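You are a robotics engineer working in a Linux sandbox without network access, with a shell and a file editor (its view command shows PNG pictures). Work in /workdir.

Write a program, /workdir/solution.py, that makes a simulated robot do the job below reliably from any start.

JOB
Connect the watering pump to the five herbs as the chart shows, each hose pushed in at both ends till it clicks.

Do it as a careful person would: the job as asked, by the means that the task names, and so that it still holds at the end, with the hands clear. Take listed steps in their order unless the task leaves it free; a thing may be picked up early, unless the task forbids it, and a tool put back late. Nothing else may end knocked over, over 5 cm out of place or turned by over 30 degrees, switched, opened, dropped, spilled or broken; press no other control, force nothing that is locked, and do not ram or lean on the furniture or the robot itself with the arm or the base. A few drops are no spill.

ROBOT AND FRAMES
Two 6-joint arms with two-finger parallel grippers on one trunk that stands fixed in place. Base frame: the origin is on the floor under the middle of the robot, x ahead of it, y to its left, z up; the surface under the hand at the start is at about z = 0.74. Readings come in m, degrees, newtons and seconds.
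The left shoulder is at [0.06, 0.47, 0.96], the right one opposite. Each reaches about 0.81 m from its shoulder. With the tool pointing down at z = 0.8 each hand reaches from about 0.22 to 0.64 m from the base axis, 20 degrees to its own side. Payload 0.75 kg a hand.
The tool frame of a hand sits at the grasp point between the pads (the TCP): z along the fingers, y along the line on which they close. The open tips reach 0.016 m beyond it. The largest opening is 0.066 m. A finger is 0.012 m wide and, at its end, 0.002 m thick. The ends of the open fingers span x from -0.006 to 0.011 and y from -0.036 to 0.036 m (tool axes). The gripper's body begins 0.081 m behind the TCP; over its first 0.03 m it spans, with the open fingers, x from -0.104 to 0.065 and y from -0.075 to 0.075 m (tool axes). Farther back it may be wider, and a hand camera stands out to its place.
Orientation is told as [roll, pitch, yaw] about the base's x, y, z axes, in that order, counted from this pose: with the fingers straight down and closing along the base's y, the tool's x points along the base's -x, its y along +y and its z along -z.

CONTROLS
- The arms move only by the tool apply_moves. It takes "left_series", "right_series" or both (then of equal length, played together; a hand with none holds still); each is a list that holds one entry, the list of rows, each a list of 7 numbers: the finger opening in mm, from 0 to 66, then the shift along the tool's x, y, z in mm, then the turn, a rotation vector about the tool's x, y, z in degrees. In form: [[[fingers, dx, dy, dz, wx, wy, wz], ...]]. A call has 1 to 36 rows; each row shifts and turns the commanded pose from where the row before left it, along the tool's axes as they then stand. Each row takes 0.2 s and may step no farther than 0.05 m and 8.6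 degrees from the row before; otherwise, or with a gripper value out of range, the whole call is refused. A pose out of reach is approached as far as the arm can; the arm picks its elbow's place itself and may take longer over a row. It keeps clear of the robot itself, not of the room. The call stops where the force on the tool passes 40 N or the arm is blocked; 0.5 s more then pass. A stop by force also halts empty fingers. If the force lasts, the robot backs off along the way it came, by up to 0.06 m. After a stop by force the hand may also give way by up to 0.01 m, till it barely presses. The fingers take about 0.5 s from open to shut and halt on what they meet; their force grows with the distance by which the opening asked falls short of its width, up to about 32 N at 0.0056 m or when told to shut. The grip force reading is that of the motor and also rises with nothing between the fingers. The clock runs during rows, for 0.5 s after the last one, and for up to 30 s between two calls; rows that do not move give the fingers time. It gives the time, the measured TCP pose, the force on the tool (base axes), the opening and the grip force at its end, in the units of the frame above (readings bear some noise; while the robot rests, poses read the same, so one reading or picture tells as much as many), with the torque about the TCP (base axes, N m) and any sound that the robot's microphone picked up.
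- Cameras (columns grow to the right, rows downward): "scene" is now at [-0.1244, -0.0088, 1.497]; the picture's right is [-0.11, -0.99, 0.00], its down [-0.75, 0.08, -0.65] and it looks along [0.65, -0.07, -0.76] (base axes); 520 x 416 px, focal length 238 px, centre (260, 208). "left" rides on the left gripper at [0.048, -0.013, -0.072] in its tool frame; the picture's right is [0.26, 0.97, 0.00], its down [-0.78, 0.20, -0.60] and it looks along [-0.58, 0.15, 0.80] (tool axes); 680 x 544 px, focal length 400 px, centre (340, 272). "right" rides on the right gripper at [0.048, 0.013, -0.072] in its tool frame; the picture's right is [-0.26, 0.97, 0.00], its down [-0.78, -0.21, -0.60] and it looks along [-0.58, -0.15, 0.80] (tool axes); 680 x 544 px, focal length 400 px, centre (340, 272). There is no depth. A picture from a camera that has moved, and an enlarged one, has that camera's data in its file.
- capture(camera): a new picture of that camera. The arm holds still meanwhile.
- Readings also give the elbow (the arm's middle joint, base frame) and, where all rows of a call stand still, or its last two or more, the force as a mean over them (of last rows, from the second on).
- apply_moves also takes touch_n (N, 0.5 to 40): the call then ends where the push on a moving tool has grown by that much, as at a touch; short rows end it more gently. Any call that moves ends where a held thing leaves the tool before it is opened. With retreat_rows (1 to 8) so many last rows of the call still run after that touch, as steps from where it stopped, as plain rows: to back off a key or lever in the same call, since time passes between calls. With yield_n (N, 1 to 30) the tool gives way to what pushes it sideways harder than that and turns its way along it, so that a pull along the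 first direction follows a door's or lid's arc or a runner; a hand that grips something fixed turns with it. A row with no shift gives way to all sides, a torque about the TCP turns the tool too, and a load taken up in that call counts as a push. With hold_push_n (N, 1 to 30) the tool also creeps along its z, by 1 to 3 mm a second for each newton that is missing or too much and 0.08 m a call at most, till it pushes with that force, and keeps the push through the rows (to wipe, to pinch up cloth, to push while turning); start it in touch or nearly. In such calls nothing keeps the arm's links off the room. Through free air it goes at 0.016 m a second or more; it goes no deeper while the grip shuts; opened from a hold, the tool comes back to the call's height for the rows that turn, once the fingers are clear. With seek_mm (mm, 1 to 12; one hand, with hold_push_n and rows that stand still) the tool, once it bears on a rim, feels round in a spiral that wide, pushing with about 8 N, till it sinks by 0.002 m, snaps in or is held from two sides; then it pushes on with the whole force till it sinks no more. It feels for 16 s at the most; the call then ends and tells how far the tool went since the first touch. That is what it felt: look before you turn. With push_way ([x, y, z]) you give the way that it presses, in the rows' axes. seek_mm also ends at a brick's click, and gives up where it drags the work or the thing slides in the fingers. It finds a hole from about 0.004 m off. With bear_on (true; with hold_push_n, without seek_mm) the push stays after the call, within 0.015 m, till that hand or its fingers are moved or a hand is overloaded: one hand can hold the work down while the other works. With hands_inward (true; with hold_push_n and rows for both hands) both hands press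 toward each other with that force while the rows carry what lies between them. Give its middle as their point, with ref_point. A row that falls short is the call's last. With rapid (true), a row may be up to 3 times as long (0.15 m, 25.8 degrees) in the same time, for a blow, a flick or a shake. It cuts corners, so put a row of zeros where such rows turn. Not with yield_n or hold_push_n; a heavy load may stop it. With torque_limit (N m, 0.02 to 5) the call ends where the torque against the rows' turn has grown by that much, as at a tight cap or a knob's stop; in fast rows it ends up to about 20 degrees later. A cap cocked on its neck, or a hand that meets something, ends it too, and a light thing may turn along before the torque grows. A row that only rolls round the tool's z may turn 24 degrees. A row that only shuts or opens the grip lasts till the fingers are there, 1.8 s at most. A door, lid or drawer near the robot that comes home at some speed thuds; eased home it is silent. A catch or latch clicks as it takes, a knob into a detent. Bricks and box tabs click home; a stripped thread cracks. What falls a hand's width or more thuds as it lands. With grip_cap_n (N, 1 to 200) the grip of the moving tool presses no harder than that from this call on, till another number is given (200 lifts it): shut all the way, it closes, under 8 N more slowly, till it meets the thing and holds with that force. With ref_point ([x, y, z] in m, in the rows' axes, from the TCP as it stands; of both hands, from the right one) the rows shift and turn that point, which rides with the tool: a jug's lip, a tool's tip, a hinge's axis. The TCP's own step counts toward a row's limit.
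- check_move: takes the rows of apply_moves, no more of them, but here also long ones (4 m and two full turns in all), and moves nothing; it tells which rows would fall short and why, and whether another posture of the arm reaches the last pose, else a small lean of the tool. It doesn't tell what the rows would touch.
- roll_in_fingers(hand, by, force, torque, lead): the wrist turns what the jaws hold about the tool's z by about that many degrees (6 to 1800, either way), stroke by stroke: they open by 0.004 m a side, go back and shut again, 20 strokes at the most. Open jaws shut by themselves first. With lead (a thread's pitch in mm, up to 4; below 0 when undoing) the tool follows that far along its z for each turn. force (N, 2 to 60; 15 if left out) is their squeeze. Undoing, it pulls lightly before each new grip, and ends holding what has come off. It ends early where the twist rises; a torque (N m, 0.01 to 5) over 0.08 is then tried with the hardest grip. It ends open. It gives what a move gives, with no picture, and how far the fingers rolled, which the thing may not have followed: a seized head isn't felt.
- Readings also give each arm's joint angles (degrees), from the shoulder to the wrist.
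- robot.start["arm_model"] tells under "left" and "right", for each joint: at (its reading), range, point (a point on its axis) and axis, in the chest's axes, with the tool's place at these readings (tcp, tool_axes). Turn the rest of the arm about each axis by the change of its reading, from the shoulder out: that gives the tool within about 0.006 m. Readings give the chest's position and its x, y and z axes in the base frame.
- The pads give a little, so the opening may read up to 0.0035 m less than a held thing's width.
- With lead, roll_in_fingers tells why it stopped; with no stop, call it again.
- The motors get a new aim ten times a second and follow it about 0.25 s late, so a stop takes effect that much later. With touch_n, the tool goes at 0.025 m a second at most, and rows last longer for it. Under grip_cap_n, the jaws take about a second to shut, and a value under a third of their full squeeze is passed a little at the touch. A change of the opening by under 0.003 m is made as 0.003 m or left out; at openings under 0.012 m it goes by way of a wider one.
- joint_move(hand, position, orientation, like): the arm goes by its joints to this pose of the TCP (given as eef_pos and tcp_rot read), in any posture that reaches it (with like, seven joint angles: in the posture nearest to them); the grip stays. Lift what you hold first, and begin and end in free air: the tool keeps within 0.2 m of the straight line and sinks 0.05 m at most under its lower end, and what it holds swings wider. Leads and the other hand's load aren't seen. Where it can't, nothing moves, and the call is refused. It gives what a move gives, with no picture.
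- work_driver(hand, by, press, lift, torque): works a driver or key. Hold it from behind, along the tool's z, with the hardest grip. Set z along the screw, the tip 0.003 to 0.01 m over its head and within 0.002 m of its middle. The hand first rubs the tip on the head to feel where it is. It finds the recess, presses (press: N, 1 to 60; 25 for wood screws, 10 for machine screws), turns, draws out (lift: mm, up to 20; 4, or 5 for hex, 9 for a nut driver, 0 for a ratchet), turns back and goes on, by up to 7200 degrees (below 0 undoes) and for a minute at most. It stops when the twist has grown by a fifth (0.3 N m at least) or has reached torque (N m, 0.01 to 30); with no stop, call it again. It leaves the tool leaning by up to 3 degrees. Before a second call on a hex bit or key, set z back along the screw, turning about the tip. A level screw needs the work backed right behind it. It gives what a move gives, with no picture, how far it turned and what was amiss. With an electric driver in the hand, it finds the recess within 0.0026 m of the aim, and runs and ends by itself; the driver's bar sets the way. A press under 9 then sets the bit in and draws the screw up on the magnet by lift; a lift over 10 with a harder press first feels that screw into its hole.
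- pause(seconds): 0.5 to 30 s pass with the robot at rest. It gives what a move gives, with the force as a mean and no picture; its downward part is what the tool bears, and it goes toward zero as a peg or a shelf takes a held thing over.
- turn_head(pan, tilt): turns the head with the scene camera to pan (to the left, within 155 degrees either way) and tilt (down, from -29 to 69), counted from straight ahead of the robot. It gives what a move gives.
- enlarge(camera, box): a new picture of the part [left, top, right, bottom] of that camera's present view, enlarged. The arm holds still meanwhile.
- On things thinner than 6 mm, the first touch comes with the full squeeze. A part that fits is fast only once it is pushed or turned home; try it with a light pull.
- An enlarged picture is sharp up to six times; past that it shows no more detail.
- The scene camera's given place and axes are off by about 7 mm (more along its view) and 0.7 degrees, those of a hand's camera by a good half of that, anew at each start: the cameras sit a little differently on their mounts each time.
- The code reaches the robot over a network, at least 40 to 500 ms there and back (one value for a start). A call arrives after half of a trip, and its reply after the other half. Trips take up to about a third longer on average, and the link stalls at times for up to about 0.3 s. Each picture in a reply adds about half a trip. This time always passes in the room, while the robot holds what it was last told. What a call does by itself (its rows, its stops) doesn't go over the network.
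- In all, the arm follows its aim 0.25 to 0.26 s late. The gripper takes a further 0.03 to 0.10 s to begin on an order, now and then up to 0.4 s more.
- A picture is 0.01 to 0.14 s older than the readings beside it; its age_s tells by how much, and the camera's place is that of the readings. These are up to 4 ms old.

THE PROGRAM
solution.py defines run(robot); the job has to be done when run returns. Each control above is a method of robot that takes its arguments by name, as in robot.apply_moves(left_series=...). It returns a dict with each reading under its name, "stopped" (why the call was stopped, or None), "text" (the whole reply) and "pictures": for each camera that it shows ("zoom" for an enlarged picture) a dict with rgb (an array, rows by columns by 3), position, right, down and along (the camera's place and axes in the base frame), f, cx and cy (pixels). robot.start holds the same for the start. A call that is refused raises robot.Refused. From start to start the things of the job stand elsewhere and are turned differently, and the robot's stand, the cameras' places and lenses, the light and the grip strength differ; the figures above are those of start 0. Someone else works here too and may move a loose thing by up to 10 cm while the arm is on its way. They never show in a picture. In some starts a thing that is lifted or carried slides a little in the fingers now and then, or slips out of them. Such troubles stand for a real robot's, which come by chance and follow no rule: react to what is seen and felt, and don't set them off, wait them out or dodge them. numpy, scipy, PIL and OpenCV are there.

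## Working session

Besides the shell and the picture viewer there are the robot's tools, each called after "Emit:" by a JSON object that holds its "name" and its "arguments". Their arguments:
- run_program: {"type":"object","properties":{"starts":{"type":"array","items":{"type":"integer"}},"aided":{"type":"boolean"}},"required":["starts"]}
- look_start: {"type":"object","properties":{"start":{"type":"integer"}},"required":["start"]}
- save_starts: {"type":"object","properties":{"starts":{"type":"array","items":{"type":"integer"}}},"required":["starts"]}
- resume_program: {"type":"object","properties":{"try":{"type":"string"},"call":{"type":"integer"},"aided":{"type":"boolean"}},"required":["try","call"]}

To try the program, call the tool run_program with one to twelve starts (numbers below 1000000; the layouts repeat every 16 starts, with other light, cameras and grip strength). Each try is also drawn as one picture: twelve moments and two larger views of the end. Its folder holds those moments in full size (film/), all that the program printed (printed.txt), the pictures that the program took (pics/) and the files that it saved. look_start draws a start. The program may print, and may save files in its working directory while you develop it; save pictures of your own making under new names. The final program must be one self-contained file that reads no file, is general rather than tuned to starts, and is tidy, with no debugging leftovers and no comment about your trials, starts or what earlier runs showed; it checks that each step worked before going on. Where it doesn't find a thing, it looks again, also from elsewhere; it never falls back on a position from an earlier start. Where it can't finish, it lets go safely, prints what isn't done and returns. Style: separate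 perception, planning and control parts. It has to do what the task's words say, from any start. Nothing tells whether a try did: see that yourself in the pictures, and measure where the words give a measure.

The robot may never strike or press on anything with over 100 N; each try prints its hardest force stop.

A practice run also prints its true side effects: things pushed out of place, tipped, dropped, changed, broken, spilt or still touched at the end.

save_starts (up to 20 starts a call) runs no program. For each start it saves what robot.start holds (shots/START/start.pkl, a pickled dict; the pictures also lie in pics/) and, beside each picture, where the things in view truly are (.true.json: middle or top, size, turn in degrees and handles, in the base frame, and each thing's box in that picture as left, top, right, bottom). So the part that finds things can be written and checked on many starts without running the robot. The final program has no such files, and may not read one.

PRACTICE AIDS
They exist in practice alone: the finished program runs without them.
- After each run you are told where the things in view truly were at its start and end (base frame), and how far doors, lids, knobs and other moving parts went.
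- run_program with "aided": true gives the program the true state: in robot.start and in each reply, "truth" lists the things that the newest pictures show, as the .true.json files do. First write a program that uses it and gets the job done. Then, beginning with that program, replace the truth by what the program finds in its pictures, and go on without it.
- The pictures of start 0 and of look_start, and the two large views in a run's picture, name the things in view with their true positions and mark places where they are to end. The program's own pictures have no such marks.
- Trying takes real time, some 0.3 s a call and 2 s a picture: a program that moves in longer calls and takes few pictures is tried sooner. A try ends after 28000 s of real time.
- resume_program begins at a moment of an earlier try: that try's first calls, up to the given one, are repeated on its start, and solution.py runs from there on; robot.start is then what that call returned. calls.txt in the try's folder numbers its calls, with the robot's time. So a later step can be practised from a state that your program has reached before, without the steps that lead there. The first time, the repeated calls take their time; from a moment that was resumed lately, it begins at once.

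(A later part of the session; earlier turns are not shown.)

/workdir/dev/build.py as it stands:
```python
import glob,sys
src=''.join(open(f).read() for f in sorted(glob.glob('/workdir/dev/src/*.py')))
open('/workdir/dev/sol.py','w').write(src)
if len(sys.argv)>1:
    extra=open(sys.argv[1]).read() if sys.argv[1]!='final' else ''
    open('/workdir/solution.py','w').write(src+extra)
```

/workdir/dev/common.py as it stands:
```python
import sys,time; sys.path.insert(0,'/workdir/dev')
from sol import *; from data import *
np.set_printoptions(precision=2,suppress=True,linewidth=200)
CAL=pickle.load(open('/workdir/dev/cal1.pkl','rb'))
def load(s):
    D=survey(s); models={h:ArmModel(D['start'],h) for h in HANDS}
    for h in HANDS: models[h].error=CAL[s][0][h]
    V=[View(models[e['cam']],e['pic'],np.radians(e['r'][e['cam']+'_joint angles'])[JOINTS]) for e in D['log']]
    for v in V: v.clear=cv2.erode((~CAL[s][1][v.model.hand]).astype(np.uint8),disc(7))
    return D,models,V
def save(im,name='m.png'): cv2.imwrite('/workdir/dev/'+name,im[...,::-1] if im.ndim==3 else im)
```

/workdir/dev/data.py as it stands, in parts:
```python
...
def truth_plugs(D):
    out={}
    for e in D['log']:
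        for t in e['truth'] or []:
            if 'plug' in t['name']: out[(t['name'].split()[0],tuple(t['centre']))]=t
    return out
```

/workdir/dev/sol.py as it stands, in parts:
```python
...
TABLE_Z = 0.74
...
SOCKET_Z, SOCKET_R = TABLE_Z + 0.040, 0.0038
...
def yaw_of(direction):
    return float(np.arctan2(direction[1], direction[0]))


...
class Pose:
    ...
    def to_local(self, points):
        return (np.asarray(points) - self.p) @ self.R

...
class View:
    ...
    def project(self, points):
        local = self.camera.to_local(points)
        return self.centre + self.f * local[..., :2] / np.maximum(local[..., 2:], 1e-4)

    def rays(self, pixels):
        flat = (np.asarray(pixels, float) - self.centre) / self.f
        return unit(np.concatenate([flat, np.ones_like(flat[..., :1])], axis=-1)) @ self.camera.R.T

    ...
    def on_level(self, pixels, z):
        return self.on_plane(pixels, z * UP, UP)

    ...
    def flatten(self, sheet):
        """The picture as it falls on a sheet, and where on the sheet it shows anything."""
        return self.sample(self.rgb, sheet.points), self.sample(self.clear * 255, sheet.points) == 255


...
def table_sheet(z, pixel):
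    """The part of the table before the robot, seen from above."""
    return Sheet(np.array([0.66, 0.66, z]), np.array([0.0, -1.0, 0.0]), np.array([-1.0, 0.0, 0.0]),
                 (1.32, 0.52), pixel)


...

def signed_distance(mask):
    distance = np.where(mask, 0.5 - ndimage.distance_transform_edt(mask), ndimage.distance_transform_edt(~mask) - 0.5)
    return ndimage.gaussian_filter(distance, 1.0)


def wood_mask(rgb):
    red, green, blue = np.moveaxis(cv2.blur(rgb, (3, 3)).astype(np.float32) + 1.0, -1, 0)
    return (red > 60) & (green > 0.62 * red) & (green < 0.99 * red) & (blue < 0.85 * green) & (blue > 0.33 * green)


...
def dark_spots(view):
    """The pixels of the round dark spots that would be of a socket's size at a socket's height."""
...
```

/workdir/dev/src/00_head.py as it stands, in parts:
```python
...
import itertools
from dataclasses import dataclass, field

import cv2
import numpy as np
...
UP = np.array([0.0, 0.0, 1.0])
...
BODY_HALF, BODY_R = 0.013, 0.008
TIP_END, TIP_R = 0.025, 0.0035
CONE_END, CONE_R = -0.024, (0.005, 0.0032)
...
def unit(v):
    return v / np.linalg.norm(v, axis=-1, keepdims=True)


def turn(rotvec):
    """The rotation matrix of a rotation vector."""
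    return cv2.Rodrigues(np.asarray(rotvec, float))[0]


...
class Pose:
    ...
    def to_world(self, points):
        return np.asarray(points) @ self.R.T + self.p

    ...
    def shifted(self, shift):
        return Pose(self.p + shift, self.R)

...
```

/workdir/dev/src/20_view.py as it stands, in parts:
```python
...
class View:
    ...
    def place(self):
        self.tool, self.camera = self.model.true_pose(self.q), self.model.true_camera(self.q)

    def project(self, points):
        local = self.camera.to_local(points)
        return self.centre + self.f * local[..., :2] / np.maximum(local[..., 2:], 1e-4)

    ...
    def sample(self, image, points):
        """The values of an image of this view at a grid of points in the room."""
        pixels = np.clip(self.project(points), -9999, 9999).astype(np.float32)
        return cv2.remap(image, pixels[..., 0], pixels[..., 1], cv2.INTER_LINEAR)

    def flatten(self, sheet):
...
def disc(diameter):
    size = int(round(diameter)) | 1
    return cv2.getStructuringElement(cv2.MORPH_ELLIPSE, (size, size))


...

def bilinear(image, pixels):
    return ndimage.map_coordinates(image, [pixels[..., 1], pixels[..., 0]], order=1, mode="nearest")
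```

Emit:
{"name": "run_program", "arguments": {"starts": [0], "aided": true}}

```text
start 0: the program ran to its end; ended at 216 s after 97 calls; force stops 1, the hardest at 40 N; side effects: none; picture: runs/013_start0/film.png
truly, at the start (base frame, m): red hose middle [0.392, 0.049, 0.744]; red plug middle [0.351, 0.32, 0.748], turned 5.0 degrees; red plug middle [0.438, -0.221, 0.748], turned 19.0 degrees; blue hose middle [0.219, 0.039, 0.743]; blue plug middle [0.215, 0.318, 0.748], turned 16.0 degrees; blue plug middle [0.224, -0.239, 0.748], turned 34.0 degrees; yellow hose middle [0.319, -0.089, 0.743]; yellow plug middle [0.305, 0.189, 0.748], turned 18.0 degrees; yellow plug middle [0.333, -0.368, 0.748], turned 26.0 degrees; black hose middle [0.38, -0.028, 0.743]; black plug middle [0.392, 0.248, 0.748], turned 27.0 degrees; black plug middle [0.391, -0.304, 0.748], turned 19.0 degrees; green hose middle [0.252, -0.039, 0.743]; green plug middle [0.259, 0.24, 0.748], turned 17.0 degrees; green plug middle [0.245, -0.317, 0.748], turned 15.0 degrees
truly, at the end (base frame, m): red hose middle [0.369, 0.046, 0.744]; red plug middle [0.349, 0.321, 0.748], turned -2.0 degrees; red plug middle [0.441, -0.219, 0.748], turned 18.0 degrees; blue hose middle [0.219, 0.039, 0.743]; blue plug middle [0.224, -0.239, 0.748], turned 34.0 degrees; yellow hose middle [0.319, -0.089, 0.743]; yellow plug middle [0.305, 0.189, 0.748], turned 18.0 degrees; yellow plug middle [0.333, -0.368, 0.748], turned 26.0 degrees; black hose middle [0.384, -0.011, 0.743]; black plug middle [0.451, 0.248, 0.748], turned -41.0 degrees; black plug middle [0.391, -0.287, 0.748], turned 4.0 degrees; green hose middle [0.252, -0.039, 0.743]; green plug middle [0.259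, 0.24, 0.748], turned 17.0 degrees; green plug middle [0.245, -0.317, 0.748], turned 15.0 degrees; watering chart middle [0.792, -0.078, 0.873], turned -99.0 degrees
down t 23.1 p [390.86 249.42 760.16] [ -0.1 -25.1  92. ] lag [ 4.1 -2.6  5.9] F [ 1.4 -0.7 -2.2] w 0.04 None 
pre t 39.2 p [433.42 200.11 789.22] [  0.6 -25.3   0.7] lag [-0.4  1.2 -5.4] F [-1.   0.6  1.3] w 0.0147 None 
[439. 196. 777.] [  4.58   0.39 -12.22]
pre 0 0 44.3 [450. 195. 780.] 90 tcp [445.  199.2 792.2] F [ 3.3 -3.2 -1.6] []
 seek 50.8 [468. 195. 780.] 88 tcp [463.4 200.  792.8] F [-1.3  0.4  1.4] ['the left tool went since the first touch: [0.0053, 0.0, 0.0001]', 'heard: snap', 'stopped in row 3 (left hand): it sank and bears again, or is held from two ']
  pulled 2 [11.8 -7.2 -4.1]
 out 55.1 [458. 195. 780.] 89 tcp [453.8 199.7 792.8] F [ 6.3 -4.5 -0.4] ['heard: pop']
pre 0 -3 59.8 [449. 195. 776.] 90 tcp [444.2 199.9 788.6] F [-3.6  2.7  1.1] []
 seek 78.3 [455. 194. 770.] 92 tcp [452.  199.5 782. ] F [-10.6  -6.5  -5. ] ['the left tool went since the first touch: [0.0011, 0.001, -0.0046]']
  pulled 0 [11.8 -7.2 -4.1]
 out 80.0 [455. 198. 771.] 92 tcp [452.1 203.2 783.8] F [-5.6 -8.2 -5.6] []
pre -3 0 88.0 [448. 193. 780.] 94 tcp [444.3 197.3 792.4] F [-3.6  3.4  0.4] []
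 seek 106.8 [455. 186. 772.] 94 tcp [452.3 191.2 784.5] F [-8.7 -6.4 -3.4] ['the left tool went since the first touch: [0.0007, -0.0024, -0.0047]']
  pulled 0 [11.8 -7.2 -4.1]
 out 108.6 [455. 191. 772.] 94 tcp [451.9 196.1 784.7] F [-4.1 -8.3 -4.4] []
pre 3 2 124.4 [446. 196. 783.] 90 tcp [443.6 200.7 794.9] F [-4.2  4.   1.1] []
 seek 139.9 [461. 196. 783.] 82 tcp [461.  200.6 795.5] F [-0.3  1.2  0.5] ['the left tool went since the first touch: [0.0075, 0.0055, 0.0036]', 'stopped in row 3 (left hand): it sank and bears again, or is held from two ']
  pulled 2 [12.1 -6.6 -4.7]
 out 144.3 [449. 197. 779.] 81 tcp [448.5 201.1 791.9] F [ 4.6 -3.2 -1.3] []
pre 0 4 158.4 [446. 194. 785.] 87 tcp [444.5 198.7 797. ] F [ 4.5 -4.4 -3.6] []
 seek 177.2 [455. 192. 785.] 85 tcp [454.7 197.5 797.2] F [-10.7  -6.8  -3.4] ['the left tool went since the first touch: [0.0004, -0.0012, -0.0039]']
  pulled 0 [12.1 -6.6 -4.7]
 out 178.9 [455. 195. 786.] 86 tcp [454.5 200.3 798.5] F [-5.  -9.  -4.7] []
 seek 208.7 [455. 192. 772.] 87 tcp [455.  196.7 784.9] F [-7.9 -8.3 -4.7] ['the left tool went since the first touch: [0.0008, 0.0017, -0.0052]']
open 211.0 [451. 248. 748.] 90 tcp [469.  214.2 788.5] F [-3.  -2.5 -5.2] []
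away 214.5 [451. 248. 748.] 90 tcp [467.8 217.8 796.8] F [ 0.7 -0.9  2.3] ['stopped in row 8 (left hand): the force on the tool passed its limit at 40 ']
```

```bash
cd /workdir/dev && cat > t4.py <<'E'
from common import *
import matplotlib
E
python3 t4.py 2>&1 | tail -1; cat > t4.py <<'E'
from common import *
rows=[]; S={}
for s in range(16):
    D,models,V=load(s); T=truth_plugs(D); tiles={}
    for v in V:
        w=wood_mask(v.rgb)&(v.clear>0); 
        sh=table_sheet(TABLE_Z,0.004); rgb,seen=v.flatten(sh); ok=seen&wood_mask(rgb)&(sh.points[...,0]<0.46)&(sh.points[...,0]>0.2)
        wood=np.median(rgb[ok],axis=0)
        for (col,c),t in T.items():
            u=v.project(np.array(c))
            if 30<u[0]<650 and 30<u[1]<514 and v.camera.to_local(np.array(c))[2]>0:
                x,y=u.astype(int)
                if v.clear[y-10:y+10,x-10:x+10].all():
                    d=np.linalg.norm(v.camera.p-c)
                    if col not in tiles or d<tiles[col][0]:
                        r=int(400*0.04/d); M=np.float32([[r/30,0,x-r],[0,r/30,y-r]])
                        tiles[col]=(d,cv2.warpAffine(v.rgb,M,(60,60),flags=cv2.WARP_INVERSE_MAP|cv2.INTER_LINEAR))
    rows.append(np.vstack([tiles[c][1] for c in ('red','blue','yellow','green','black')])); print(s,wood,end='; ')
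save(cv2.resize(np.hstack(rows),None,fx=1.6,fy=1.6,interpolation=cv2.INTER_CUBIC))
E
python3 t4.py
```

```text
ModuleNotFoundError: No module named 'matplotlib'
0 [199. 153.  96.]; 1 [189. 147.  97.]; 2 [192. 156. 104.]; 3 [212. 165.  99.]; 4 [207. 149.  89.]; 5 [236. 193. 130.]; 6 [181. 136.  84.]; 7 [201. 155.  97.]; 8 [225.5 176.  107. ]; 9 [152. 116.  74.]; 10 [200. 150.  88.]; 11 [178. 136.  85.]; 12 [171. 130.  79.]; 13 [158.  122.   83.5]; 14 [235. 190. 122.]; 15 [199. 154.  97.]; 
```

View /workdir/dev/m.png

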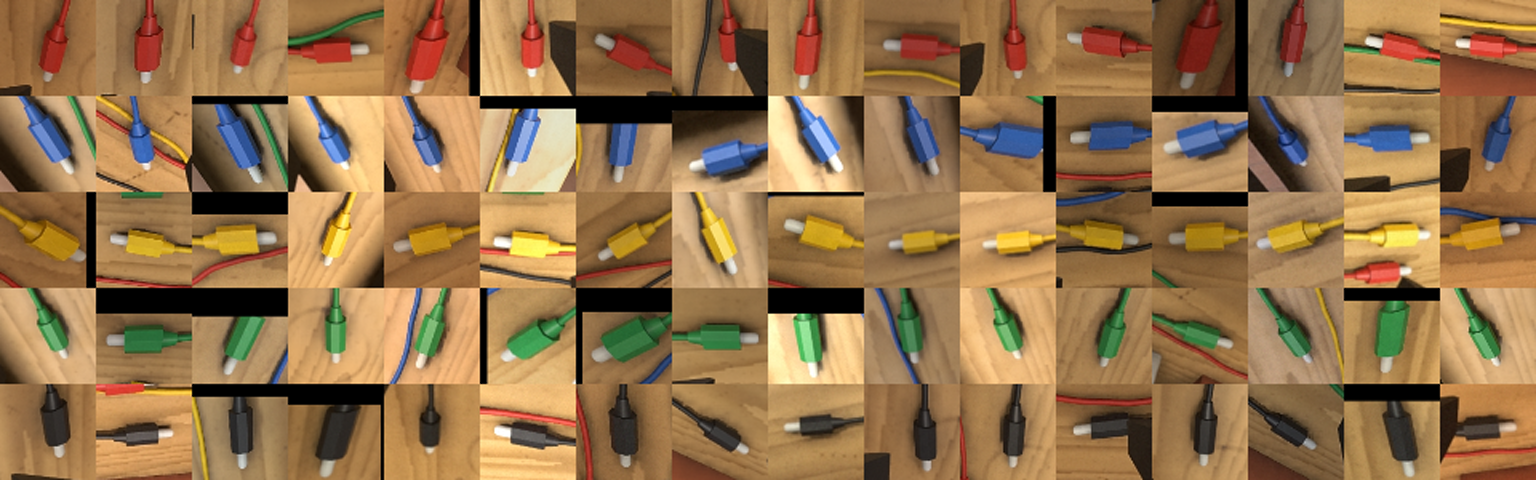

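```bash
cd /workdir && cat > dev/src/50_plugs.py <<'E'


# ==================================================== perception: plugs

HOSE_COLOURS = ("red", "blue", "yellow", "green", "black")
# The shares of red and green in the colours that are about.
TINTS = {"red": (0.67, 0.18), "blue": (0.21, 0.29), "yellow": (0.50, 0.405), "green": (0.22, 0.53),
         "grey": (0.36, 0.335), "wood": (0.45, 0.34), "clay": (0.58, 0.265)}


def tint_shares(rgb):
    """For each tint, how surely each pixel has it."""
    light = rgb.astype(np.float32) + 3.0
    red, green = np.moveaxis(light[..., :2] / light.sum(axis=-1, keepdims=True), -1, 0)
    far = np.array([(red - r) ** 2 + 2.5 * (green - g) ** 2 for r, g in TINTS.values()])
    near = np.exp((far.min(axis=0) - far) / 0.003)
    return dict(zip(TINTS, near / near.sum(axis=0)))


def colour_maps(view):
    """For each hose colour and for white, how surely each pixel of a view has it."""
    rgb = cv2.GaussianBlur(view.rgb, (0, 0), 0.6)
    shares = tint_shares(rgb)
    level = rgb.max(axis=-1).astype(np.float32)
    bright = level / np.percentile(level[view.clear > 0], 65)
    lit = np.clip((level - 12) / 16, 0, 1)
    maps = {colour: shares[colour] * lit for colour in HOSE_COLOURS if colour in shares}
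    maps["black"] = np.clip((0.5 - bright) / 0.2, 0, 1) * (1 - sum(maps.values())) * (1 - 0.6 * lit * shares["clay"])
    maps["white"] = np.clip((bright - 0.4) / 0.2, 0, 1) * shares["grey"]
    return maps


def ring(along, radius, count):
    angles = 2 * np.pi * (np.arange(count) + 0.5) / count
    return np.stack([np.full(count, along), radius * np.cos(angles), radius * np.sin(angles)], axis=1)


# A plug in its own axes: x toward the tip, two of the body's eight flats facing along y.
CORNER_R = BODY_R / np.cos(np.pi / 8)
BODY = np.vstack([ring(BODY_HALF, CORNER_R, 8), ring(-BODY_HALF, CORNER_R, 8)])
CONE = np.vstack([ring(-BODY_HALF, CONE_R[0], 12), ring(CONE_END, CONE_R[1], 12)])
TIP = np.vstack([ring(BODY_HALF, TIP_R, 12), ring(TIP_END - 0.002, TIP_R, 12), ring(TIP_END, 0.6 * TIP_R, 12)])


def lying(place, yaw):
    """The pose of a level plug."""
    return Pose(np.array(place, float), turn(yaw * UP))


class Outline:
    """Points on the outline of a plug in a view, with the outward direction in the picture at each."""

    def __init__(self, view, pose, spacing=0.0015):
        scale = view.f / view.camera.to_local(pose.p)[2]
        from_behind = pose.to_local(view.camera.p)[0] < BODY_HALF
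        hulls = []
        for part in (BODY, CONE, TIP):
            pixels = view.project(pose.to_world(part))
            order = cv2.convexHull(pixels.astype(np.float32), clockwise=False, returnPoints=False).ravel()
            side = np.roll(pixels[order], -1, axis=0) - pixels[order]
            hulls.append((part[order], pixels[order], side, unit(side[:, ::-1] * [1, -1])))
        hidden_by = ([1] if from_behind else [1, 2], [0], [0])
        points, normals, on_tip = [], [], []
        for index, (corners, pixels, side, outward) in enumerate(hulls):
            ends = np.r_[0, np.cumsum(np.linalg.norm(side, axis=1))]
            stops = np.arange(0.5 * spacing * scale, ends[-1], spacing * scale)
            edge = np.searchsorted(ends, stops) - 1
            share = ((stops - ends[edge]) / np.diff(ends)[edge])[:, None]
            found = corners[edge] + share * (np.roll(corners, -1, axis=0) - corners)[edge]
            shown = found[:, 0] > CONE_END + 1e-5
            at = pixels[edge] + share * side[edge]
            for other in hidden_by[index]:
                shown &= np.einsum("nek,ek->ne", at[:, None] - hulls[other][1], hulls[other][3]).max(axis=1) > 0
            points.append(found[shown])
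            normals.append(outward[edge][shown])
            on_tip.append(np.full(shown.sum(), index == 2))
        self.points, self.normals, self.on_tip = map(np.concatenate, (points, normals, on_tip))
        self.scale = scale

    def contrast(self, view, colour, poses, reach):
        """For each pose, how much more of the plug's colours lies just inside the outline than just outside."""
        world = np.array([pose.to_world(self.points) for pose in poses])
        pixels, step = view.project(world), self.normals * max(reach * self.scale, 1.2)
        gain = np.zeros(world.shape[:2], np.float32)
        for name, chosen in ((colour, ~self.on_tip), ("white", self.on_tip)):
            if chosen.any():
                image, at = view.colours[name], pixels[:, chosen]
                gain[:, chosen] = read(image, at - step[chosen]) - read(image, at + step[chosen])
        free = read(view.clear, pixels - step) * read(view.clear, pixels + step)
        return (gain * free).mean(axis=1), free.mean(axis=1)


@dataclass
class Plug:
    colour: str
    pose: Pose
    quality: float


def grid(*axes):
    return np.array(list(itertools.product(*axes)))


def fit_lying_plug(view, colour, place):
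    """The plug of this colour that lies about at this place."""
    best = (-np.inf, place, 0.0)
    stages = ((np.arange(-12, 12) * 15.0, 0.003, 2, 0.0022), (np.arange(-2, 3) * 5.0, 0.001, 3, 0.0012),
              (np.arange(-2, 3) * 1.7, 0.0004, 2, 0.0008))
    for turns, step, count, reach in stages:
        _, middle, yaw = best
        shifts = grid(range(-count, count + 1), range(-count, count + 1), [0]) * step
        best = (-np.inf, middle, yaw)
        for trial in yaw + np.radians(turns):
            pose = lying(middle, trial)
            scores, _ = Outline(view, pose).contrast(view, colour, [pose.shifted(s) for s in shifts], reach)
            if scores.max() > best[0]:
                best = (scores.max(), middle + shifts[scores.argmax()], trial)
        if best[0] < 0.2:
            break
    return Plug(colour, lying(*best[1:]), float(best[0]))


def find_plugs(view, floor, colours=HOSE_COLOURS):
    """The plugs that a view shows lying where `floor` (a test for places) allows them."""
    sheet = table_sheet(TABLE_Z + BODY_R, 0.002)
    steep = unit(view.camera.p - sheet.points)[..., 2] > 0.4
    allowed = floor(sheet.points) & steep
    core, plugs = disc(5) / np.float32(disc(5).sum()), []
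    for colour in colours:
        flat = view.sample(view.colours[colour] * view.clear, sheet.points)
        strength = cv2.filter2D(flat, -1, core) - cv2.blur(flat, (19, 19))
        strength = cv2.GaussianBlur(strength, (0, 0), 1.5) * allowed
        peaks = np.argwhere((strength == cv2.dilate(strength, disc(13))) & (strength > 0.38))
        for peak in sorted(peaks, key=lambda at: -strength[tuple(at)])[:4]:
            plug = fit_lying_plug(view, colour, sheet.at(peak[::-1]))
            if plug.quality > 0.3:
                plugs.append(plug)
    return plugs
E
python3 - <<'E'
p='/workdir/dev/src/20_view.py'; s=open(p).read()
s=s.replace('''    def project(self, points):''','''    @cached_property
    def colours(self):
        return colour_maps(self)

    def project(self, points):''')
s=s.replace('''        pixels = np.clip(self.project(points), -9999, 9999).astype(np.float32)
        return cv2.remap(image, pixels[..., 0], pixels[..., 1], cv2.INTER_LINEAR)
''','''        return read(image, self.project(points))
''')
s=s.replace('''def bilinear(image''','''def read(image, pixels):
    """The values of an image at a grid of pixels; zero outside it."""
    return cv2.remap(image, np.clip(pixels, -9999, 9999).astype(np.float32), None, cv2.INTER_LINEAR)


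def bilinear(image''')
open(p,'w').write(s)
p='/workdir/dev/src/00_head.py'; s=open(p).read()
s=s.replace("from dataclasses import dataclass, field\n","from dataclasses import dataclass, field\nfrom functools import cached_property\n")
open(p,'w').write(s)
E
python3 dev/build.py; cat > dev/t5.py <<'E'
from common import *
FX={}
good=[];bad=[]
for s in map(int,sys.argv[1:] or range(16)):
    D,models,V=load(s); T=truth_plugs(D); t0=time.time()
    fx=0.525 if s in(1,5,14) else 0.47
    P=[(v,p) for v in V for p in find_plugs(v,lambda p:(p[...,0]>0.18)&(p[...,0]<fx))]
    hit={k:[] for k in T}
    for v,p in P:
        k=min((k for k in T if k[0]==p.colour),key=lambda k:np.linalg.norm(np.array(k[1])-p.pose.p))
        if np.linalg.norm(np.array(k[1])-p.pose.p)<0.015: hit[k].append(p); good.append((s,v,p))
        else: bad.append((s,v,p))
    sp=[np.linalg.norm(np.std([p.pose.p for p in h if p.quality>.5],axis=0))*1000 for h in hit.values() if sum(p.quality>.5 for p in h)>1]
    print(s,'t %.1f'%(time.time()-t0),' '.join('%s%d:%.2f'%(k[0][:3],len(h),max([p.quality for p in h]+[0])) for k,h in hit.items()),'| bad',[(p.colour,round(p.quality,2)) for ss,v,p in bad if ss==s],'spread %.1f'%max(sp))
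def tile(s,v,p):
    u=v.project(p.pose.p); r=400*0.04/v.camera.to_local(p.pose.p)[2]; k=60/r
    im=cv2.warpAffine(v.rgb,np.float32([[k,0,60-k*u[0]],[0,k,60-k*u[1]]]),(120,120))
    o=Outline(v,p.pose)
    for a in (v.project(p.pose.to_world(o.points))-u)*k+60: im[int(round(np.clip(a[1],0,119))),int(round(np.clip(a[0],0,119)))]=(0,255,255)
    cv2.putText(im,'%d %s %.2f'%(s,p.colour[:3],p.quality),(2,12),0,.4,(255,255,255)); return im
L=sorted(bad,key=lambda x:-x[2].quality)[:12]+sorted(good,key=lambda x:x[2].quality)[:60:2]+good[::len(good)//18]
L=[tile(*x) for x in L[:60]]; L+=[L[0]*0]*(60-len(L))
save(np.vstack([np.hstack(L[i:i+12]) for i in range(0,60,12)]))
E
cd dev && python3 t5.py
```

```text
0 t 3.0 red5:0.76 red3:0.56 blu3:0.61 yel7:0.74 yel8:0.67 bla6:0.83 bla6:0.80 gre5:0.69 gre7:0.57 blu3:0.63 | bad [('black', 0.34), ('black', 0.35), ('black', 0.33), ('black', 0.3), ('black', 0.31), ('black', 0.33), ('black', 0.34), ('black', 0.32)] spread 0.9
1 t 3.0 red3:0.60 red7:0.55 blu9:0.82 blu6:0.67 yel6:0.73 yel8:0.74 bla8:0.83 gre9:0.79 bla5:0.80 gre6:0.76 | bad [] spread 3.0
2 t 3.3 red6:0.43 red3:0.41 yel9:0.73 yel7:0.71 bla8:0.71 bla6:0.73 gre4:0.60 gre5:0.67 blu5:0.72 blu6:0.75 | bad [('green', 0.3)] spread 0.9
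3 t 2.9 red5:0.55 red4:0.42 yel5:0.69 yel6:0.69 bla4:0.82 bla9:0.73 gre7:0.67 gre3:0.61 blu3:0.57 blu5:0.50 | bad [] spread 0.9
4 t 3.2 red4:0.55 red6:0.72 blu2:0.68 blu5:0.53 yel6:0.71 yel7:0.73 bla5:0.65 bla6:0.81 gre5:0.57 gre5:0.68 | bad [('black', 0.32), ('black', 0.32)] spread 1.7
5 t 2.8 red4:0.48 red3:0.36 blu4:0.71 blu9:0.71 yel6:0.60 yel4:0.67 bla6:0.83 bla6:0.73 gre8:0.70 gre7:0.65 | bad [] spread 0.8
6 t 3.5 red6:0.60 red6:0.59 blu5:0.80 blu8:0.74 yel4:0.68 yel10:0.72 bla9:0.80 bla4:0.67 gre9:0.78 gre5:0.76 | bad [('black', 0.31), ('black', 0.33), ('black', 0.31), ('black', 0.31), ('black', 0.32), ('black', 0.32), ('black', 0.32)] spread 1.4
7 t 3.0 red2:0.41 red6:0.54 yel2:0.68 yel8:0.70 bla7:0.79 bla4:0.63 gre8:0.84 gre5:0.59 blu1:0.51 blu5:0.62 | bad [('black', 0.35), ('black', 0.32), ('black', 0.34), ('black', 0.31), ('black', 0.32), ('black', 0.35), ('black', 0.35), ('black', 0.31), ('black', 0.34), ('black', 0.32), ('black', 0.32), ('black', 0.31), ('black', 0.31), ('black', 0.45), ('black', 0.31)] spread 1.0
8 t 3.3 red5:0.50 red6:0.47 blu3:0.66 blu9:0.72 yel6:0.68 yel8:0.71 bla4:0.65 bla5:0.74 gre7:0.72 gre5:0.71 | bad [('black', 0.46), ('black', 0.4), ('black', 0.33)] spread 1.6
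9 t 3.1 red5:0.60 red5:0.48 blu7:0.73 yel5:0.64 yel5:0.63 bla6:0.78 bla4:0.68 gre6:0.76 gre6:0.74 blu2:0.76 | bad [('black', 0.3), ('black', 0.3), ('black', 0.32), ('black', 0.32), ('black', 0.33), ('black', 0.32), ('black', 0.31), ('black', 0.31)] spread 0.9
10 t 3.3 red6:0.56 red8:0.68 blu4:0.76 blu8:0.66 yel5:0.68 yel8:0.69 bla7:0.65 bla8:0.72 gre4:0.75 gre4:0.53 | bad [('black', 0.33), ('black', 0.3), ('black', 0.41), ('black', 0.35), ('black', 0.34), ('black', 0.32), ('black', 0.32), ('black', 0.33)] spread 1.3
11 t 3.3 red4:0.57 red5:0.55 blu9:0.77 blu8:0.79 yel7:0.73 yel9:0.70 bla6:0.71 bla5:0.85 gre5:0.77 gre5:0.71 | bad [('black', 0.32), ('black', 0.31), ('black', 0.36), ('black', 0.36), ('black', 0.33), ('black', 0.4), ('black', 0.3), ('black', 0.34), ('black', 0.3), ('black', 0.36), ('black', 0.32), ('black', 0.35)] spread 1.0
12 t 2.9 red3:0.57 red6:0.72 blu3:0.50 blu4:0.71 yel7:0.74 bla6:0.76 bla5:0.78 gre7:0.82 gre7:0.59 yel3:0.62 | bad [('black', 0.39), ('black', 0.41), ('black', 0.35)] spread 1.4
13 t 3.0 red2:0.43 red6:0.53 yel1:0.58 yel5:0.65 bla5:0.81 bla7:0.69 gre6:0.81 gre10:0.60 blu2:0.72 blu4:0.78 | bad [('black', 0.34), ('black', 0.3), ('black', 0.35), ('black', 0.31), ('black', 0.31), ('black', 0.35), ('black', 0.35), ('black', 0.34), ('black', 0.34), ('black', 0.32)] spread 1.1
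14 t 3.4 red4:0.42 red2:0.47 blu7:0.74 blu8:0.70 yel7:0.68 yel6:0.70 bla8:0.69 bla5:0.78 gre7:0.70 gre10:0.77 | bad [('green', 0.32)] spread 0.9
15 t 3.2 red7:0.68 red4:0.61 blu9:0.64 yel8:0.67 yel6:0.74 bla5:0.72 bla6:0.79 gre3:0.75 blu2:0.78 gre3:0.60 | bad [('black', 0.35), ('black', 0.44)] spread 1.4
```

View /workdir/dev/m.png

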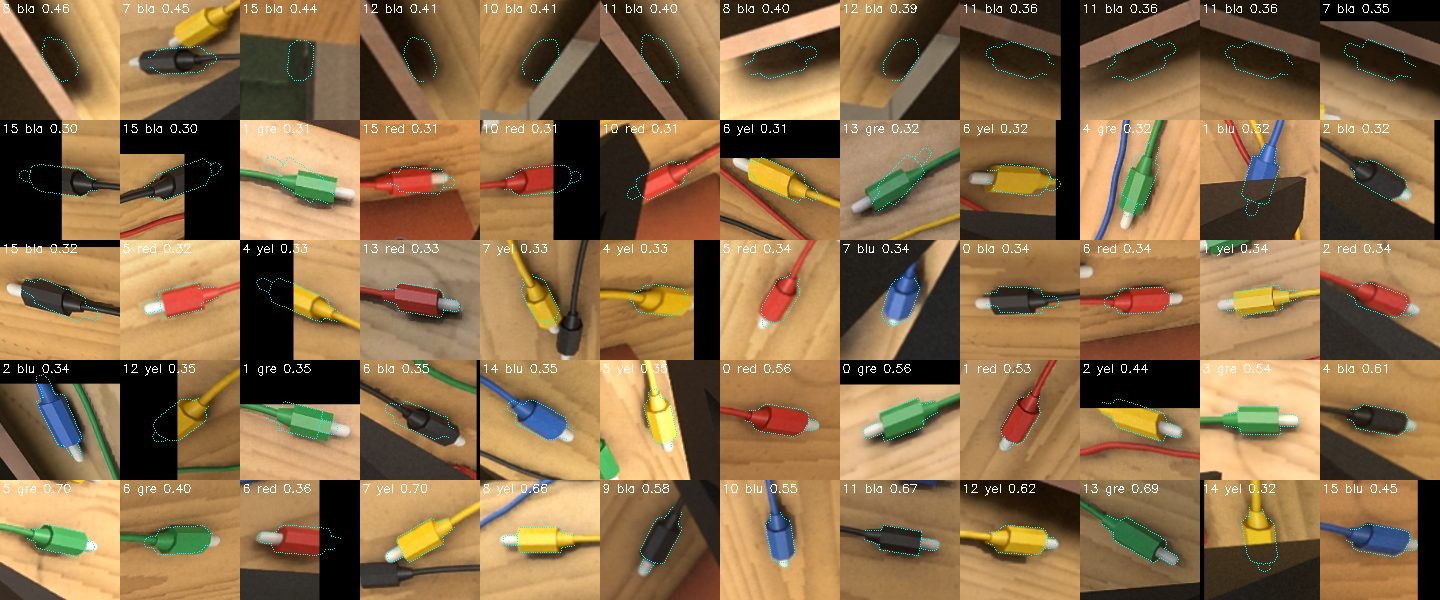

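```bash
cd /workdir && python3 - <<'E'
p='/workdir/dev/src/50_plugs.py'; s=open(p).read()
s=s.replace(''',
         "grey": (0.36, 0.335), "wood": (0.45, 0.34), "clay": (0.58, 0.265)}''',''',
         "grey": (0.36, 0.335), "wood": (0.45, 0.34)}''').replace('"red": (0.67, 0.18)','"red": (0.64, 0.19)')
s=s.replace('''    maps["black"] = np.clip((0.5 - bright) / 0.2, 0, 1) * (1 - sum(maps.values())) * (1 - 0.6 * lit * shares["clay"])
''','''    maps["black"] = np.clip((0.6 - bright) / 0.25, 0, 1) * (1 - sum(maps.values())) * (1 - 0.6 * shares["wood"])
''')
a=s.index('def fit_lying_plug'); b=s.index('def find_plugs')
s=s[:a]+'''def fit_lying_plug(view, colour, place):
    """The plug of this colour that lies about at this place."""
    def tried(pose, turns_deg, step, count, reach):
        shifts = grid(range(-count, count + 1), range(-count, count + 1), [0]) * step
        found = []
        for angle in np.radians(turns_deg):
            turned = Pose(pose.p, turn(angle * UP) @ pose.R)
            scores = Outline(view, turned).contrast(view, colour, turned, shifts, reach)
            found.append(Plug(colour, turned.shifted(shifts[scores.argmax()]), float(scores.max())))
        return sorted(found, key=lambda plug: -plug.quality)

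    rough = tried(lying(place, 0.0), np.arange(24) * 15.0, 0.002, 4, 0.0022)
    if rough[0].quality < 0.3:
        return rough[0]
    reverse = next(plug for plug in rough if plug.axis @ rough[0].axis < 0)
    better = max((tried(plug.pose, np.arange(-3, 4) * 4.0, 0.001, 3, 0.0013)[0] for plug in (rough[0], reverse)),
                 key=lambda plug: plug.quality)
    return tried(better.pose, np.arange(-2, 3) * 1.5, 0.0004, 2, 0.001)[0]


'''+s[b:]
s=s.replace('''    def contrast(self, view, colour, poses, reach):
        """For each pose, how much more of the plug's colours lies just inside the outline than just outside."""
        world = np.array([pose.to_world(self.points) for pose in poses])
        pixels, step = view.project(world), self.normals * max(reach * self.scale, 1.2)
        gain = np.zeros(world.shape[:2], np.float32)
''','''    def contrast(self, view, colour, pose, shifts, reach):
        """For each shift of the pose, how much more of the plug's colours lies just inside than just outside."""
        pixels = view.project(pose.to_world(self.points) + shifts[:, None])
        step = self.normals * max(reach * self.scale, 1.5)
        gain = np.zeros(pixels.shape[:2], np.float32)
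''').replace("        return (gain * free).mean(axis=1), free.mean(axis=1)\n","        return (gain * free).mean(axis=1)\n")
s=s.replace('''    quality: float

''','''    quality: float

    @property
    def axis(self):
        return self.pose.R[:, 0]

''').replace("if plug.quality > 0.3:\n                plugs","if plug.quality > 0.45:\n                plugs")
open(p,'w').write(s)
E
python3 dev/build.py; cd dev; python3 t5.py
```

```text
0 t 3.6 red10:0.94 red5:0.90 blu3:0.72 yel6:0.82 yel8:0.81 bla5:0.53 bla5:0.57 gre4:0.82 gre5:0.73 blu3:0.71 | bad [] spread 2.4
1 t 4.3 red7:0.92 red9:0.93 blu8:0.88 blu6:0.84 yel6:0.83 yel9:0.82 bla3:0.63 gre9:0.88 bla2:0.56 gre5:0.87 | bad [] spread 3.2
2 t 3.5 red9:0.89 red5:0.87 yel9:0.82 yel8:0.80 bla5:0.56 bla5:0.65 gre4:0.73 gre5:0.79 blu4:0.81 blu6:0.83 | bad [] spread 0.7
3 t 3.0 red7:0.91 red7:0.88 yel5:0.78 yel5:0.77 bla1:0.49 bla3:0.52 gre5:0.79 gre2:0.71 blu2:0.72 blu5:0.58 | bad [] spread 0.5
4 t 3.4 red6:0.91 red10:0.93 blu2:0.78 blu5:0.64 yel6:0.79 yel7:0.82 bla3:0.49 bla3:0.53 gre5:0.72 gre4:0.78 | bad [] spread 1.9
5 t 3.5 red7:0.90 red6:0.85 blu4:0.78 blu8:0.82 yel5:0.69 yel5:0.76 bla2:0.54 bla5:0.54 gre7:0.81 gre7:0.76 | bad [] spread 0.8
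6 t 3.8 red8:0.94 red7:0.92 blu5:0.86 blu7:0.83 yel5:0.78 yel10:0.81 bla6:0.60 bla5:0.55 gre9:0.87 gre3:0.84 | bad [] spread 1.6
7 t 3.1 red4:0.88 red9:0.92 yel3:0.76 yel8:0.78 bla4:0.60 bla4:0.54 gre8:0.89 gre5:0.73 blu1:0.57 blu5:0.73 | bad [] spread 0.8
8 t 3.4 red7:0.92 red8:0.91 blu4:0.78 blu9:0.80 yel7:0.82 yel8:0.80 bla3:0.52 bla4:0.53 gre7:0.85 gre5:0.80 | bad [] spread 0.9
9 t 2.9 red10:0.93 red8:0.87 blu8:0.80 yel4:0.74 yel6:0.73 bla5:0.63 bla2:0.52 gre6:0.89 gre6:0.81 blu2:0.85 | bad [] spread 0.9
10 t 3.5 red11:0.93 red8:0.91 blu4:0.82 blu8:0.75 yel5:0.78 yel8:0.80 bla5:0.55 bla3:0.51 gre4:0.84 gre3:0.67 | bad [] spread 0.5
11 t 3.3 red6:0.92 red10:0.92 blu8:0.86 blu8:0.88 yel7:0.81 yel9:0.79 bla4:0.56 bla5:0.59 gre5:0.85 gre5:0.83 | bad [] spread 1.3
12 t 3.1 red5:0.93 red9:0.92 blu1:0.60 blu4:0.79 yel6:0.81 bla5:0.55 bla3:0.51 gre7:0.88 gre7:0.78 yel3:0.73 | bad [] spread 2.2
13 t 2.9 red5:0.89 red10:0.92 yel1:0.68 yel6:0.73 bla5:0.66 bla4:0.59 gre6:0.87 gre9:0.72 blu1:0.82 blu4:0.84 | bad [] spread 1.7
14 t 3.8 red8:0.87 red5:0.89 blu7:0.80 blu9:0.81 yel6:0.78 yel6:0.79 bla7:0.55 bla4:0.53 gre7:0.78 gre10:0.85 | bad [] spread 1.2
15 t 3.2 red7:0.91 red5:0.91 blu8:0.79 yel9:0.77 yel6:0.84 bla2:0.47 bla4:0.59 gre2:0.86 blu2:0.84 gre3:0.73 | bad [] spread 2.1
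```

View /workdir/dev/m.png

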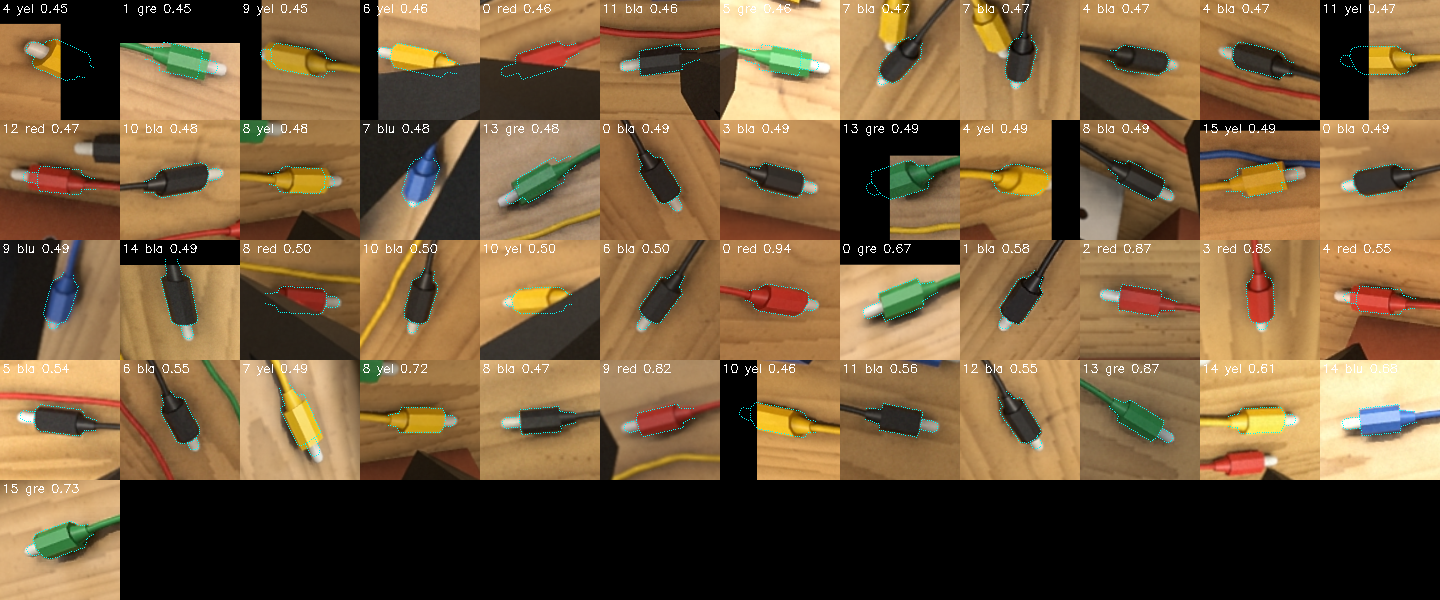

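```bash
cd /workdir && python3 - <<'E'
p='/workdir/dev/src/50_plugs.py'; s=open(p).read()
s=s.replace('''    maps["black"] = np.clip((0.6 - bright) / 0.25, 0, 1) * (1 - sum(maps.values())) * (1 - 0.6 * shares["wood"])
''','''    brown = np.clip((0.62 - (rgb[..., 2] + np.float32(3)) / (level + 3)) / 0.2, 0, 1)
    maps["black"] = np.clip((0.6 - bright) / 0.25, 0, 1) * (1 - sum(maps.values())) * (1 - 0.6 * brown)
''').replace("if plug.quality > 0.45:\n                plugs","if plug.quality > 0.48:\n                plugs")
open(p,'w').write(s)
E
python3 dev/build.py; cd dev; python3 t5.py | sed -E 's/(red|blu|yel|gre)[0-9]+:[0-9.]+ //g'; cat > t6.py <<'E'
from common import *
from scipy.cluster.hierarchy import fclusterdata
OUT={}
for s in range(16):
    D,models,V=load(s); P=[];O=[];Rr=[]
    for v in V:
        px=dark_spots(v)
        if len(px): P+=list(v.on_level(px,SOCKET_Z)); Rr+=list(v.rays(px)); O+=[v.camera.p]*len(px)
    P=np.array(P);O=np.array(O);Rr=np.array(Rr); k=(P[:,0]<0.7)&(abs(P[:,1])<.7); P,O,Rr=P[k],O[k],Rr[k]
    lab=fclusterdata(P,0.003,'distance',method='single'); C=np.array([P[lab==l].mean(0) for l in set(lab) if (lab==l).sum()>=2])
    x0=np.median(C[:,0]); C=C[abs(C[:,0]-x0)<0.012]; C=C[np.argsort(-C[:,1])]; f=np.polyfit(C[:,1],C[:,0],1)
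    fx=0.525 if s in(1,5,14) else 0.47
    PL=sorted([p for v in V for p in find_plugs(v,lambda p:(p[...,0]>0.18)&(p[...,0]<fx))],key=lambda p:-p.quality); keep=[]
    for p in PL:
        if not any(k.colour==p.colour and np.linalg.norm(k.pose.p-p.pose.p)<0.03 for k in keep): keep.append(p)
    keep.sort(key=lambda p:(HOSE_COLOURS.index(p.colour),-p.pose.p[1]))
    OUT[s]=(C,[(p.colour,p.pose.p,yaw_of(p.axis)) for p in keep])
    print(s,len(C),'x %.3f yaw %.1f y3 %.3f'%(f[1],-np.degrees(f[0]),C[4,1]),'res %.1f'%(np.abs(np.polyval(f,C[:,1])-C[:,0]).max()*1000),' '.join('%s(%d,%d,%d)'%(p.colour[:3],*(p.pose.p[:2]*1000),np.degrees(yaw_of(p.axis))) for p in keep))
pickle.dump(OUT,open('layouts.pkl','wb'))
E
python3 t6.py
```

```text
0 t 3.1 bla5:0.63 bla6:0.68 | bad [] spread 2.4
1 t 3.7 bla4:0.75 bla3:0.67 | bad [] spread 3.2
2 t 3.1 bla5:0.72 bla6:0.78 | bad [] spread 0.7
3 t 2.6 bla2:0.57 bla5:0.66 | bad [] spread 1.0
4 t 3.0 bla5:0.61 bla3:0.63 | bad [] spread 1.9
5 t 3.1 bla3:0.66 bla6:0.70 | bad [] spread 1.2
6 t 3.4 bla8:0.71 bla5:0.66 | bad [] spread 1.6
7 t 2.9 bla4:0.72 bla5:0.67 | bad [] spread 0.8
8 t 3.2 bla4:0.61 bla5:0.64 | bad [] spread 0.8
9 t 3.0 bla6:0.79 bla3:0.64 | bad [] spread 0.9
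10 t 3.5 bla6:0.67 bla5:0.60 | bad [] spread 0.6
11 t 3.2 bla4:0.66 bla5:0.72 | bad [] spread 1.3
12 t 3.0 bla6:0.68 bla4:0.62 | bad [] spread 2.2
13 t 3.0 bla6:0.78 bla5:0.72 | bad [] spread 1.7
14 t 3.8 bla8:0.67 bla5:0.64 | bad [] spread 1.2
15 t 3.3 bla2:0.54 bla4:0.72 | bad [] spread 2.1
0 10 x 0.481 yaw 0.7 y3 0.005 res 0.2 red(348,321,84) red(442,-215,-91) blu(212,318,92) blu(227,-236,-88) yel(304,189,94) yel(338,-363,-87) gre(257,240,90) gre(250,-312,-92) bla(390,250,92) bla(396,-299,-84)
1 10 x 0.532 yaw 0.0 y3 0.048 res 0.1 red(396,241,91) red(400,-313,-90) blu(396,113,42) blu(252,-398,-94) yel(420,350,83) yel(354,-200,-96) gre(263,346,95) gre(308,-207,-84) bla(456,259,90) bla(464,-296,-88)
2 10 x 0.479 yaw 0.1 y3 0.050 res 0.1 red(336,357,83) red(427,-168,-100) blu(203,322,92) blu(215,-231,-94) yel(317,191,88) yel(296,-361,-94) gre(246,234,90) gre(230,-318,-94) bla(392,289,86) bla(333,-260,-96)
3 10 x 0.480 yaw -0.3 y3 -0.002 res 0.2 red(343,184,90) red(345,-370,-88) blu(211,200,91) blu(218,-354,-90) yel(233,312,97) yel(307,-237,-84) gre(290,314,106) gre(249,-218,-113) bla(453,255,88) bla(427,-299,-92)
4 10 x 0.478 yaw -0.5 y3 0.096 res 0.5 red(438,221,91) red(449,-333,-90) blu(223,205,91) blu(234,-350,-90) yel(438,444,68) yel(314,-94,-105) gre(222,373,94) gre(250,-181,-87) bla(362,403,88) bla(419,-146,-86)
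5 10 x 0.534 yaw -0.4 y3 0.047 res 0.2 red(419,189,84) red(364,-363,-95) blu(272,237,91) blu(287,-316,-88) yel(290,341,82) yel(371,-190,-95) gre(338,354,90) gre(323,-198,-91) bla(500,266,77) bla(388,-276,-102)
6 10 x 0.481 yaw 0.1 y3 0.101 res 0.1 red(436,370,83) red(346,-170,-113) blu(268,234,99) blu(293,-317,-90) yel(274,460,95) yel(353,-85,-90) gre(380,420,80) gre(267,-120,-95) bla(401,301,84) bla(405,-247,-95)
7 10 x 0.483 yaw 0.7 y3 -0.096 res 0.1 red(290,213,97) red(392,-331,-81) blu(213,70,93) blu(222,-484,-90) yel(235,153,98) yel(343,-387,-73) gre(354,173,83) gre(244,-368,-95) bla(429,129,81) bla(360,-420,-96)
8 10 x 0.475 yaw -0.5 y3 0.047 res 0.2 red(432,255,81) red(351,-291,-98) blu(218,144,101) blu(322,-399,-80) yel(432,343,77) yel(314,-197,-102) gre(381,291,77) gre(256,-248,-103) bla(461,150,83) bla(392,-399,-96)
9 10 x 0.474 yaw 0.8 y3 0.005 res 0.4 red(373,330,99) red(339,-215,-88) blu(215,153,96) blu(269,-399,-84) yel(438,118,94) yel(364,-420,-95) gre(354,261,81) gre(273,-286,-100) bla(313,326,103) bla(442,-210,-83)
10 10 x 0.478 yaw 0.5 y3 0.004 res 0.1 red(336,364,99) red(455,-169,-88) blu(274,162,109) blu(312,-385,-92) yel(458,119,84) yel(362,-422,-96) gre(249,231,91) gre(260,-321,-90) bla(306,293,99) bla(396,-252,-73)
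11 10 x 0.475 yaw -0.1 y3 0.051 res 0.1 red(427,211,81) red(339,-334,-99) blu(317,378,91) blu(325,-176,-88) yel(353,202,69) yel(285,-346,-94) gre(251,315,92) gre(276,-238,-87) bla(364,376,91) bla(379,-176,-79)
12 10 x 0.477 yaw 0.1 y3 0.001 res 0.3 red(446,255,91) red(450,-298,-90) blu(234,107,92) blu(251,-446,-88) yel(213,326,101) yel(311,-219,-79) gre(424,112,101) gre(316,-411,-95) bla(316,292,97) bla(411,-252,-80)
13 10 x 0.481 yaw -0.7 y3 -0.106 res 0.2 red(284,247,98) red(368,-300,-81) blu(198,86,90) blu(201,-467,-90) yel(225,34,126) yel(284,-495,-94) gre(393,189,73) gre(266,-332,-79) bla(430,109,84) bla(375,-441,-95)
14 10 x 0.526 yaw 0.3 y3 0.053 res 0.3 red(469,350,84) red(384,-196,-98) blu(333,181,83) blu(272,-369,-97) yel(426,353,81) yel(480,-190,-88) gre(491,263,90) gre(395,-275,-88) bla(371,284,95) bla(446,-262,-86)
15 10 x 0.475 yaw 0.1 y3 -0.002 res 0.3 red(450,303,87) red(448,-251,-84) blu(331,324,79) blu(218,-218,-105) yel(318,201,94) yel(432,-331,-87) gre(193,212,95) gre(240,-340,-87) bla(412,175,87) bla(371,-377,-95)
```

```bash
cd /workdir/dev && cat > t7.py <<'E'
from common import *
ims=[]
for s,idx in ((15,(3,4,11,5)),(13,(3,11))):
    D,models,V=load(s)
    for i in idx:
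        v=V[i]; im=(255*(v.rgb/255.)**0.6).astype(np.uint8).copy()
        for x,z,c in ((0.19,0.74,(0,255,0)),(0.16,0.80,(255,0,0)),(0.16,0.86,(0,255,255))):
            P=np.stack([np.full(60,x),np.linspace(-.6,.6,60),np.full(60,z)],1); k=v.camera.to_local(P)[:,2]>0.02
            for u in v.project(P[k]):
                if abs(u).max()<2000: cv2.circle(im,tuple(u.astype(int)),2,c,-1)
        im=im[::-1,::-1].copy(); cv2.putText(im,f'{s} {i} cam {v.camera.p.round(2)}',(5,20),0,.6,(255,255,0),2); ims.append(cv2.resize(im,None,fx=.75,fy=.75))
save(np.vstack([np.hstack(ims[:3]),np.hstack(ims[3:])]))
E
python3 t7.py
```

```text
(no output)
```

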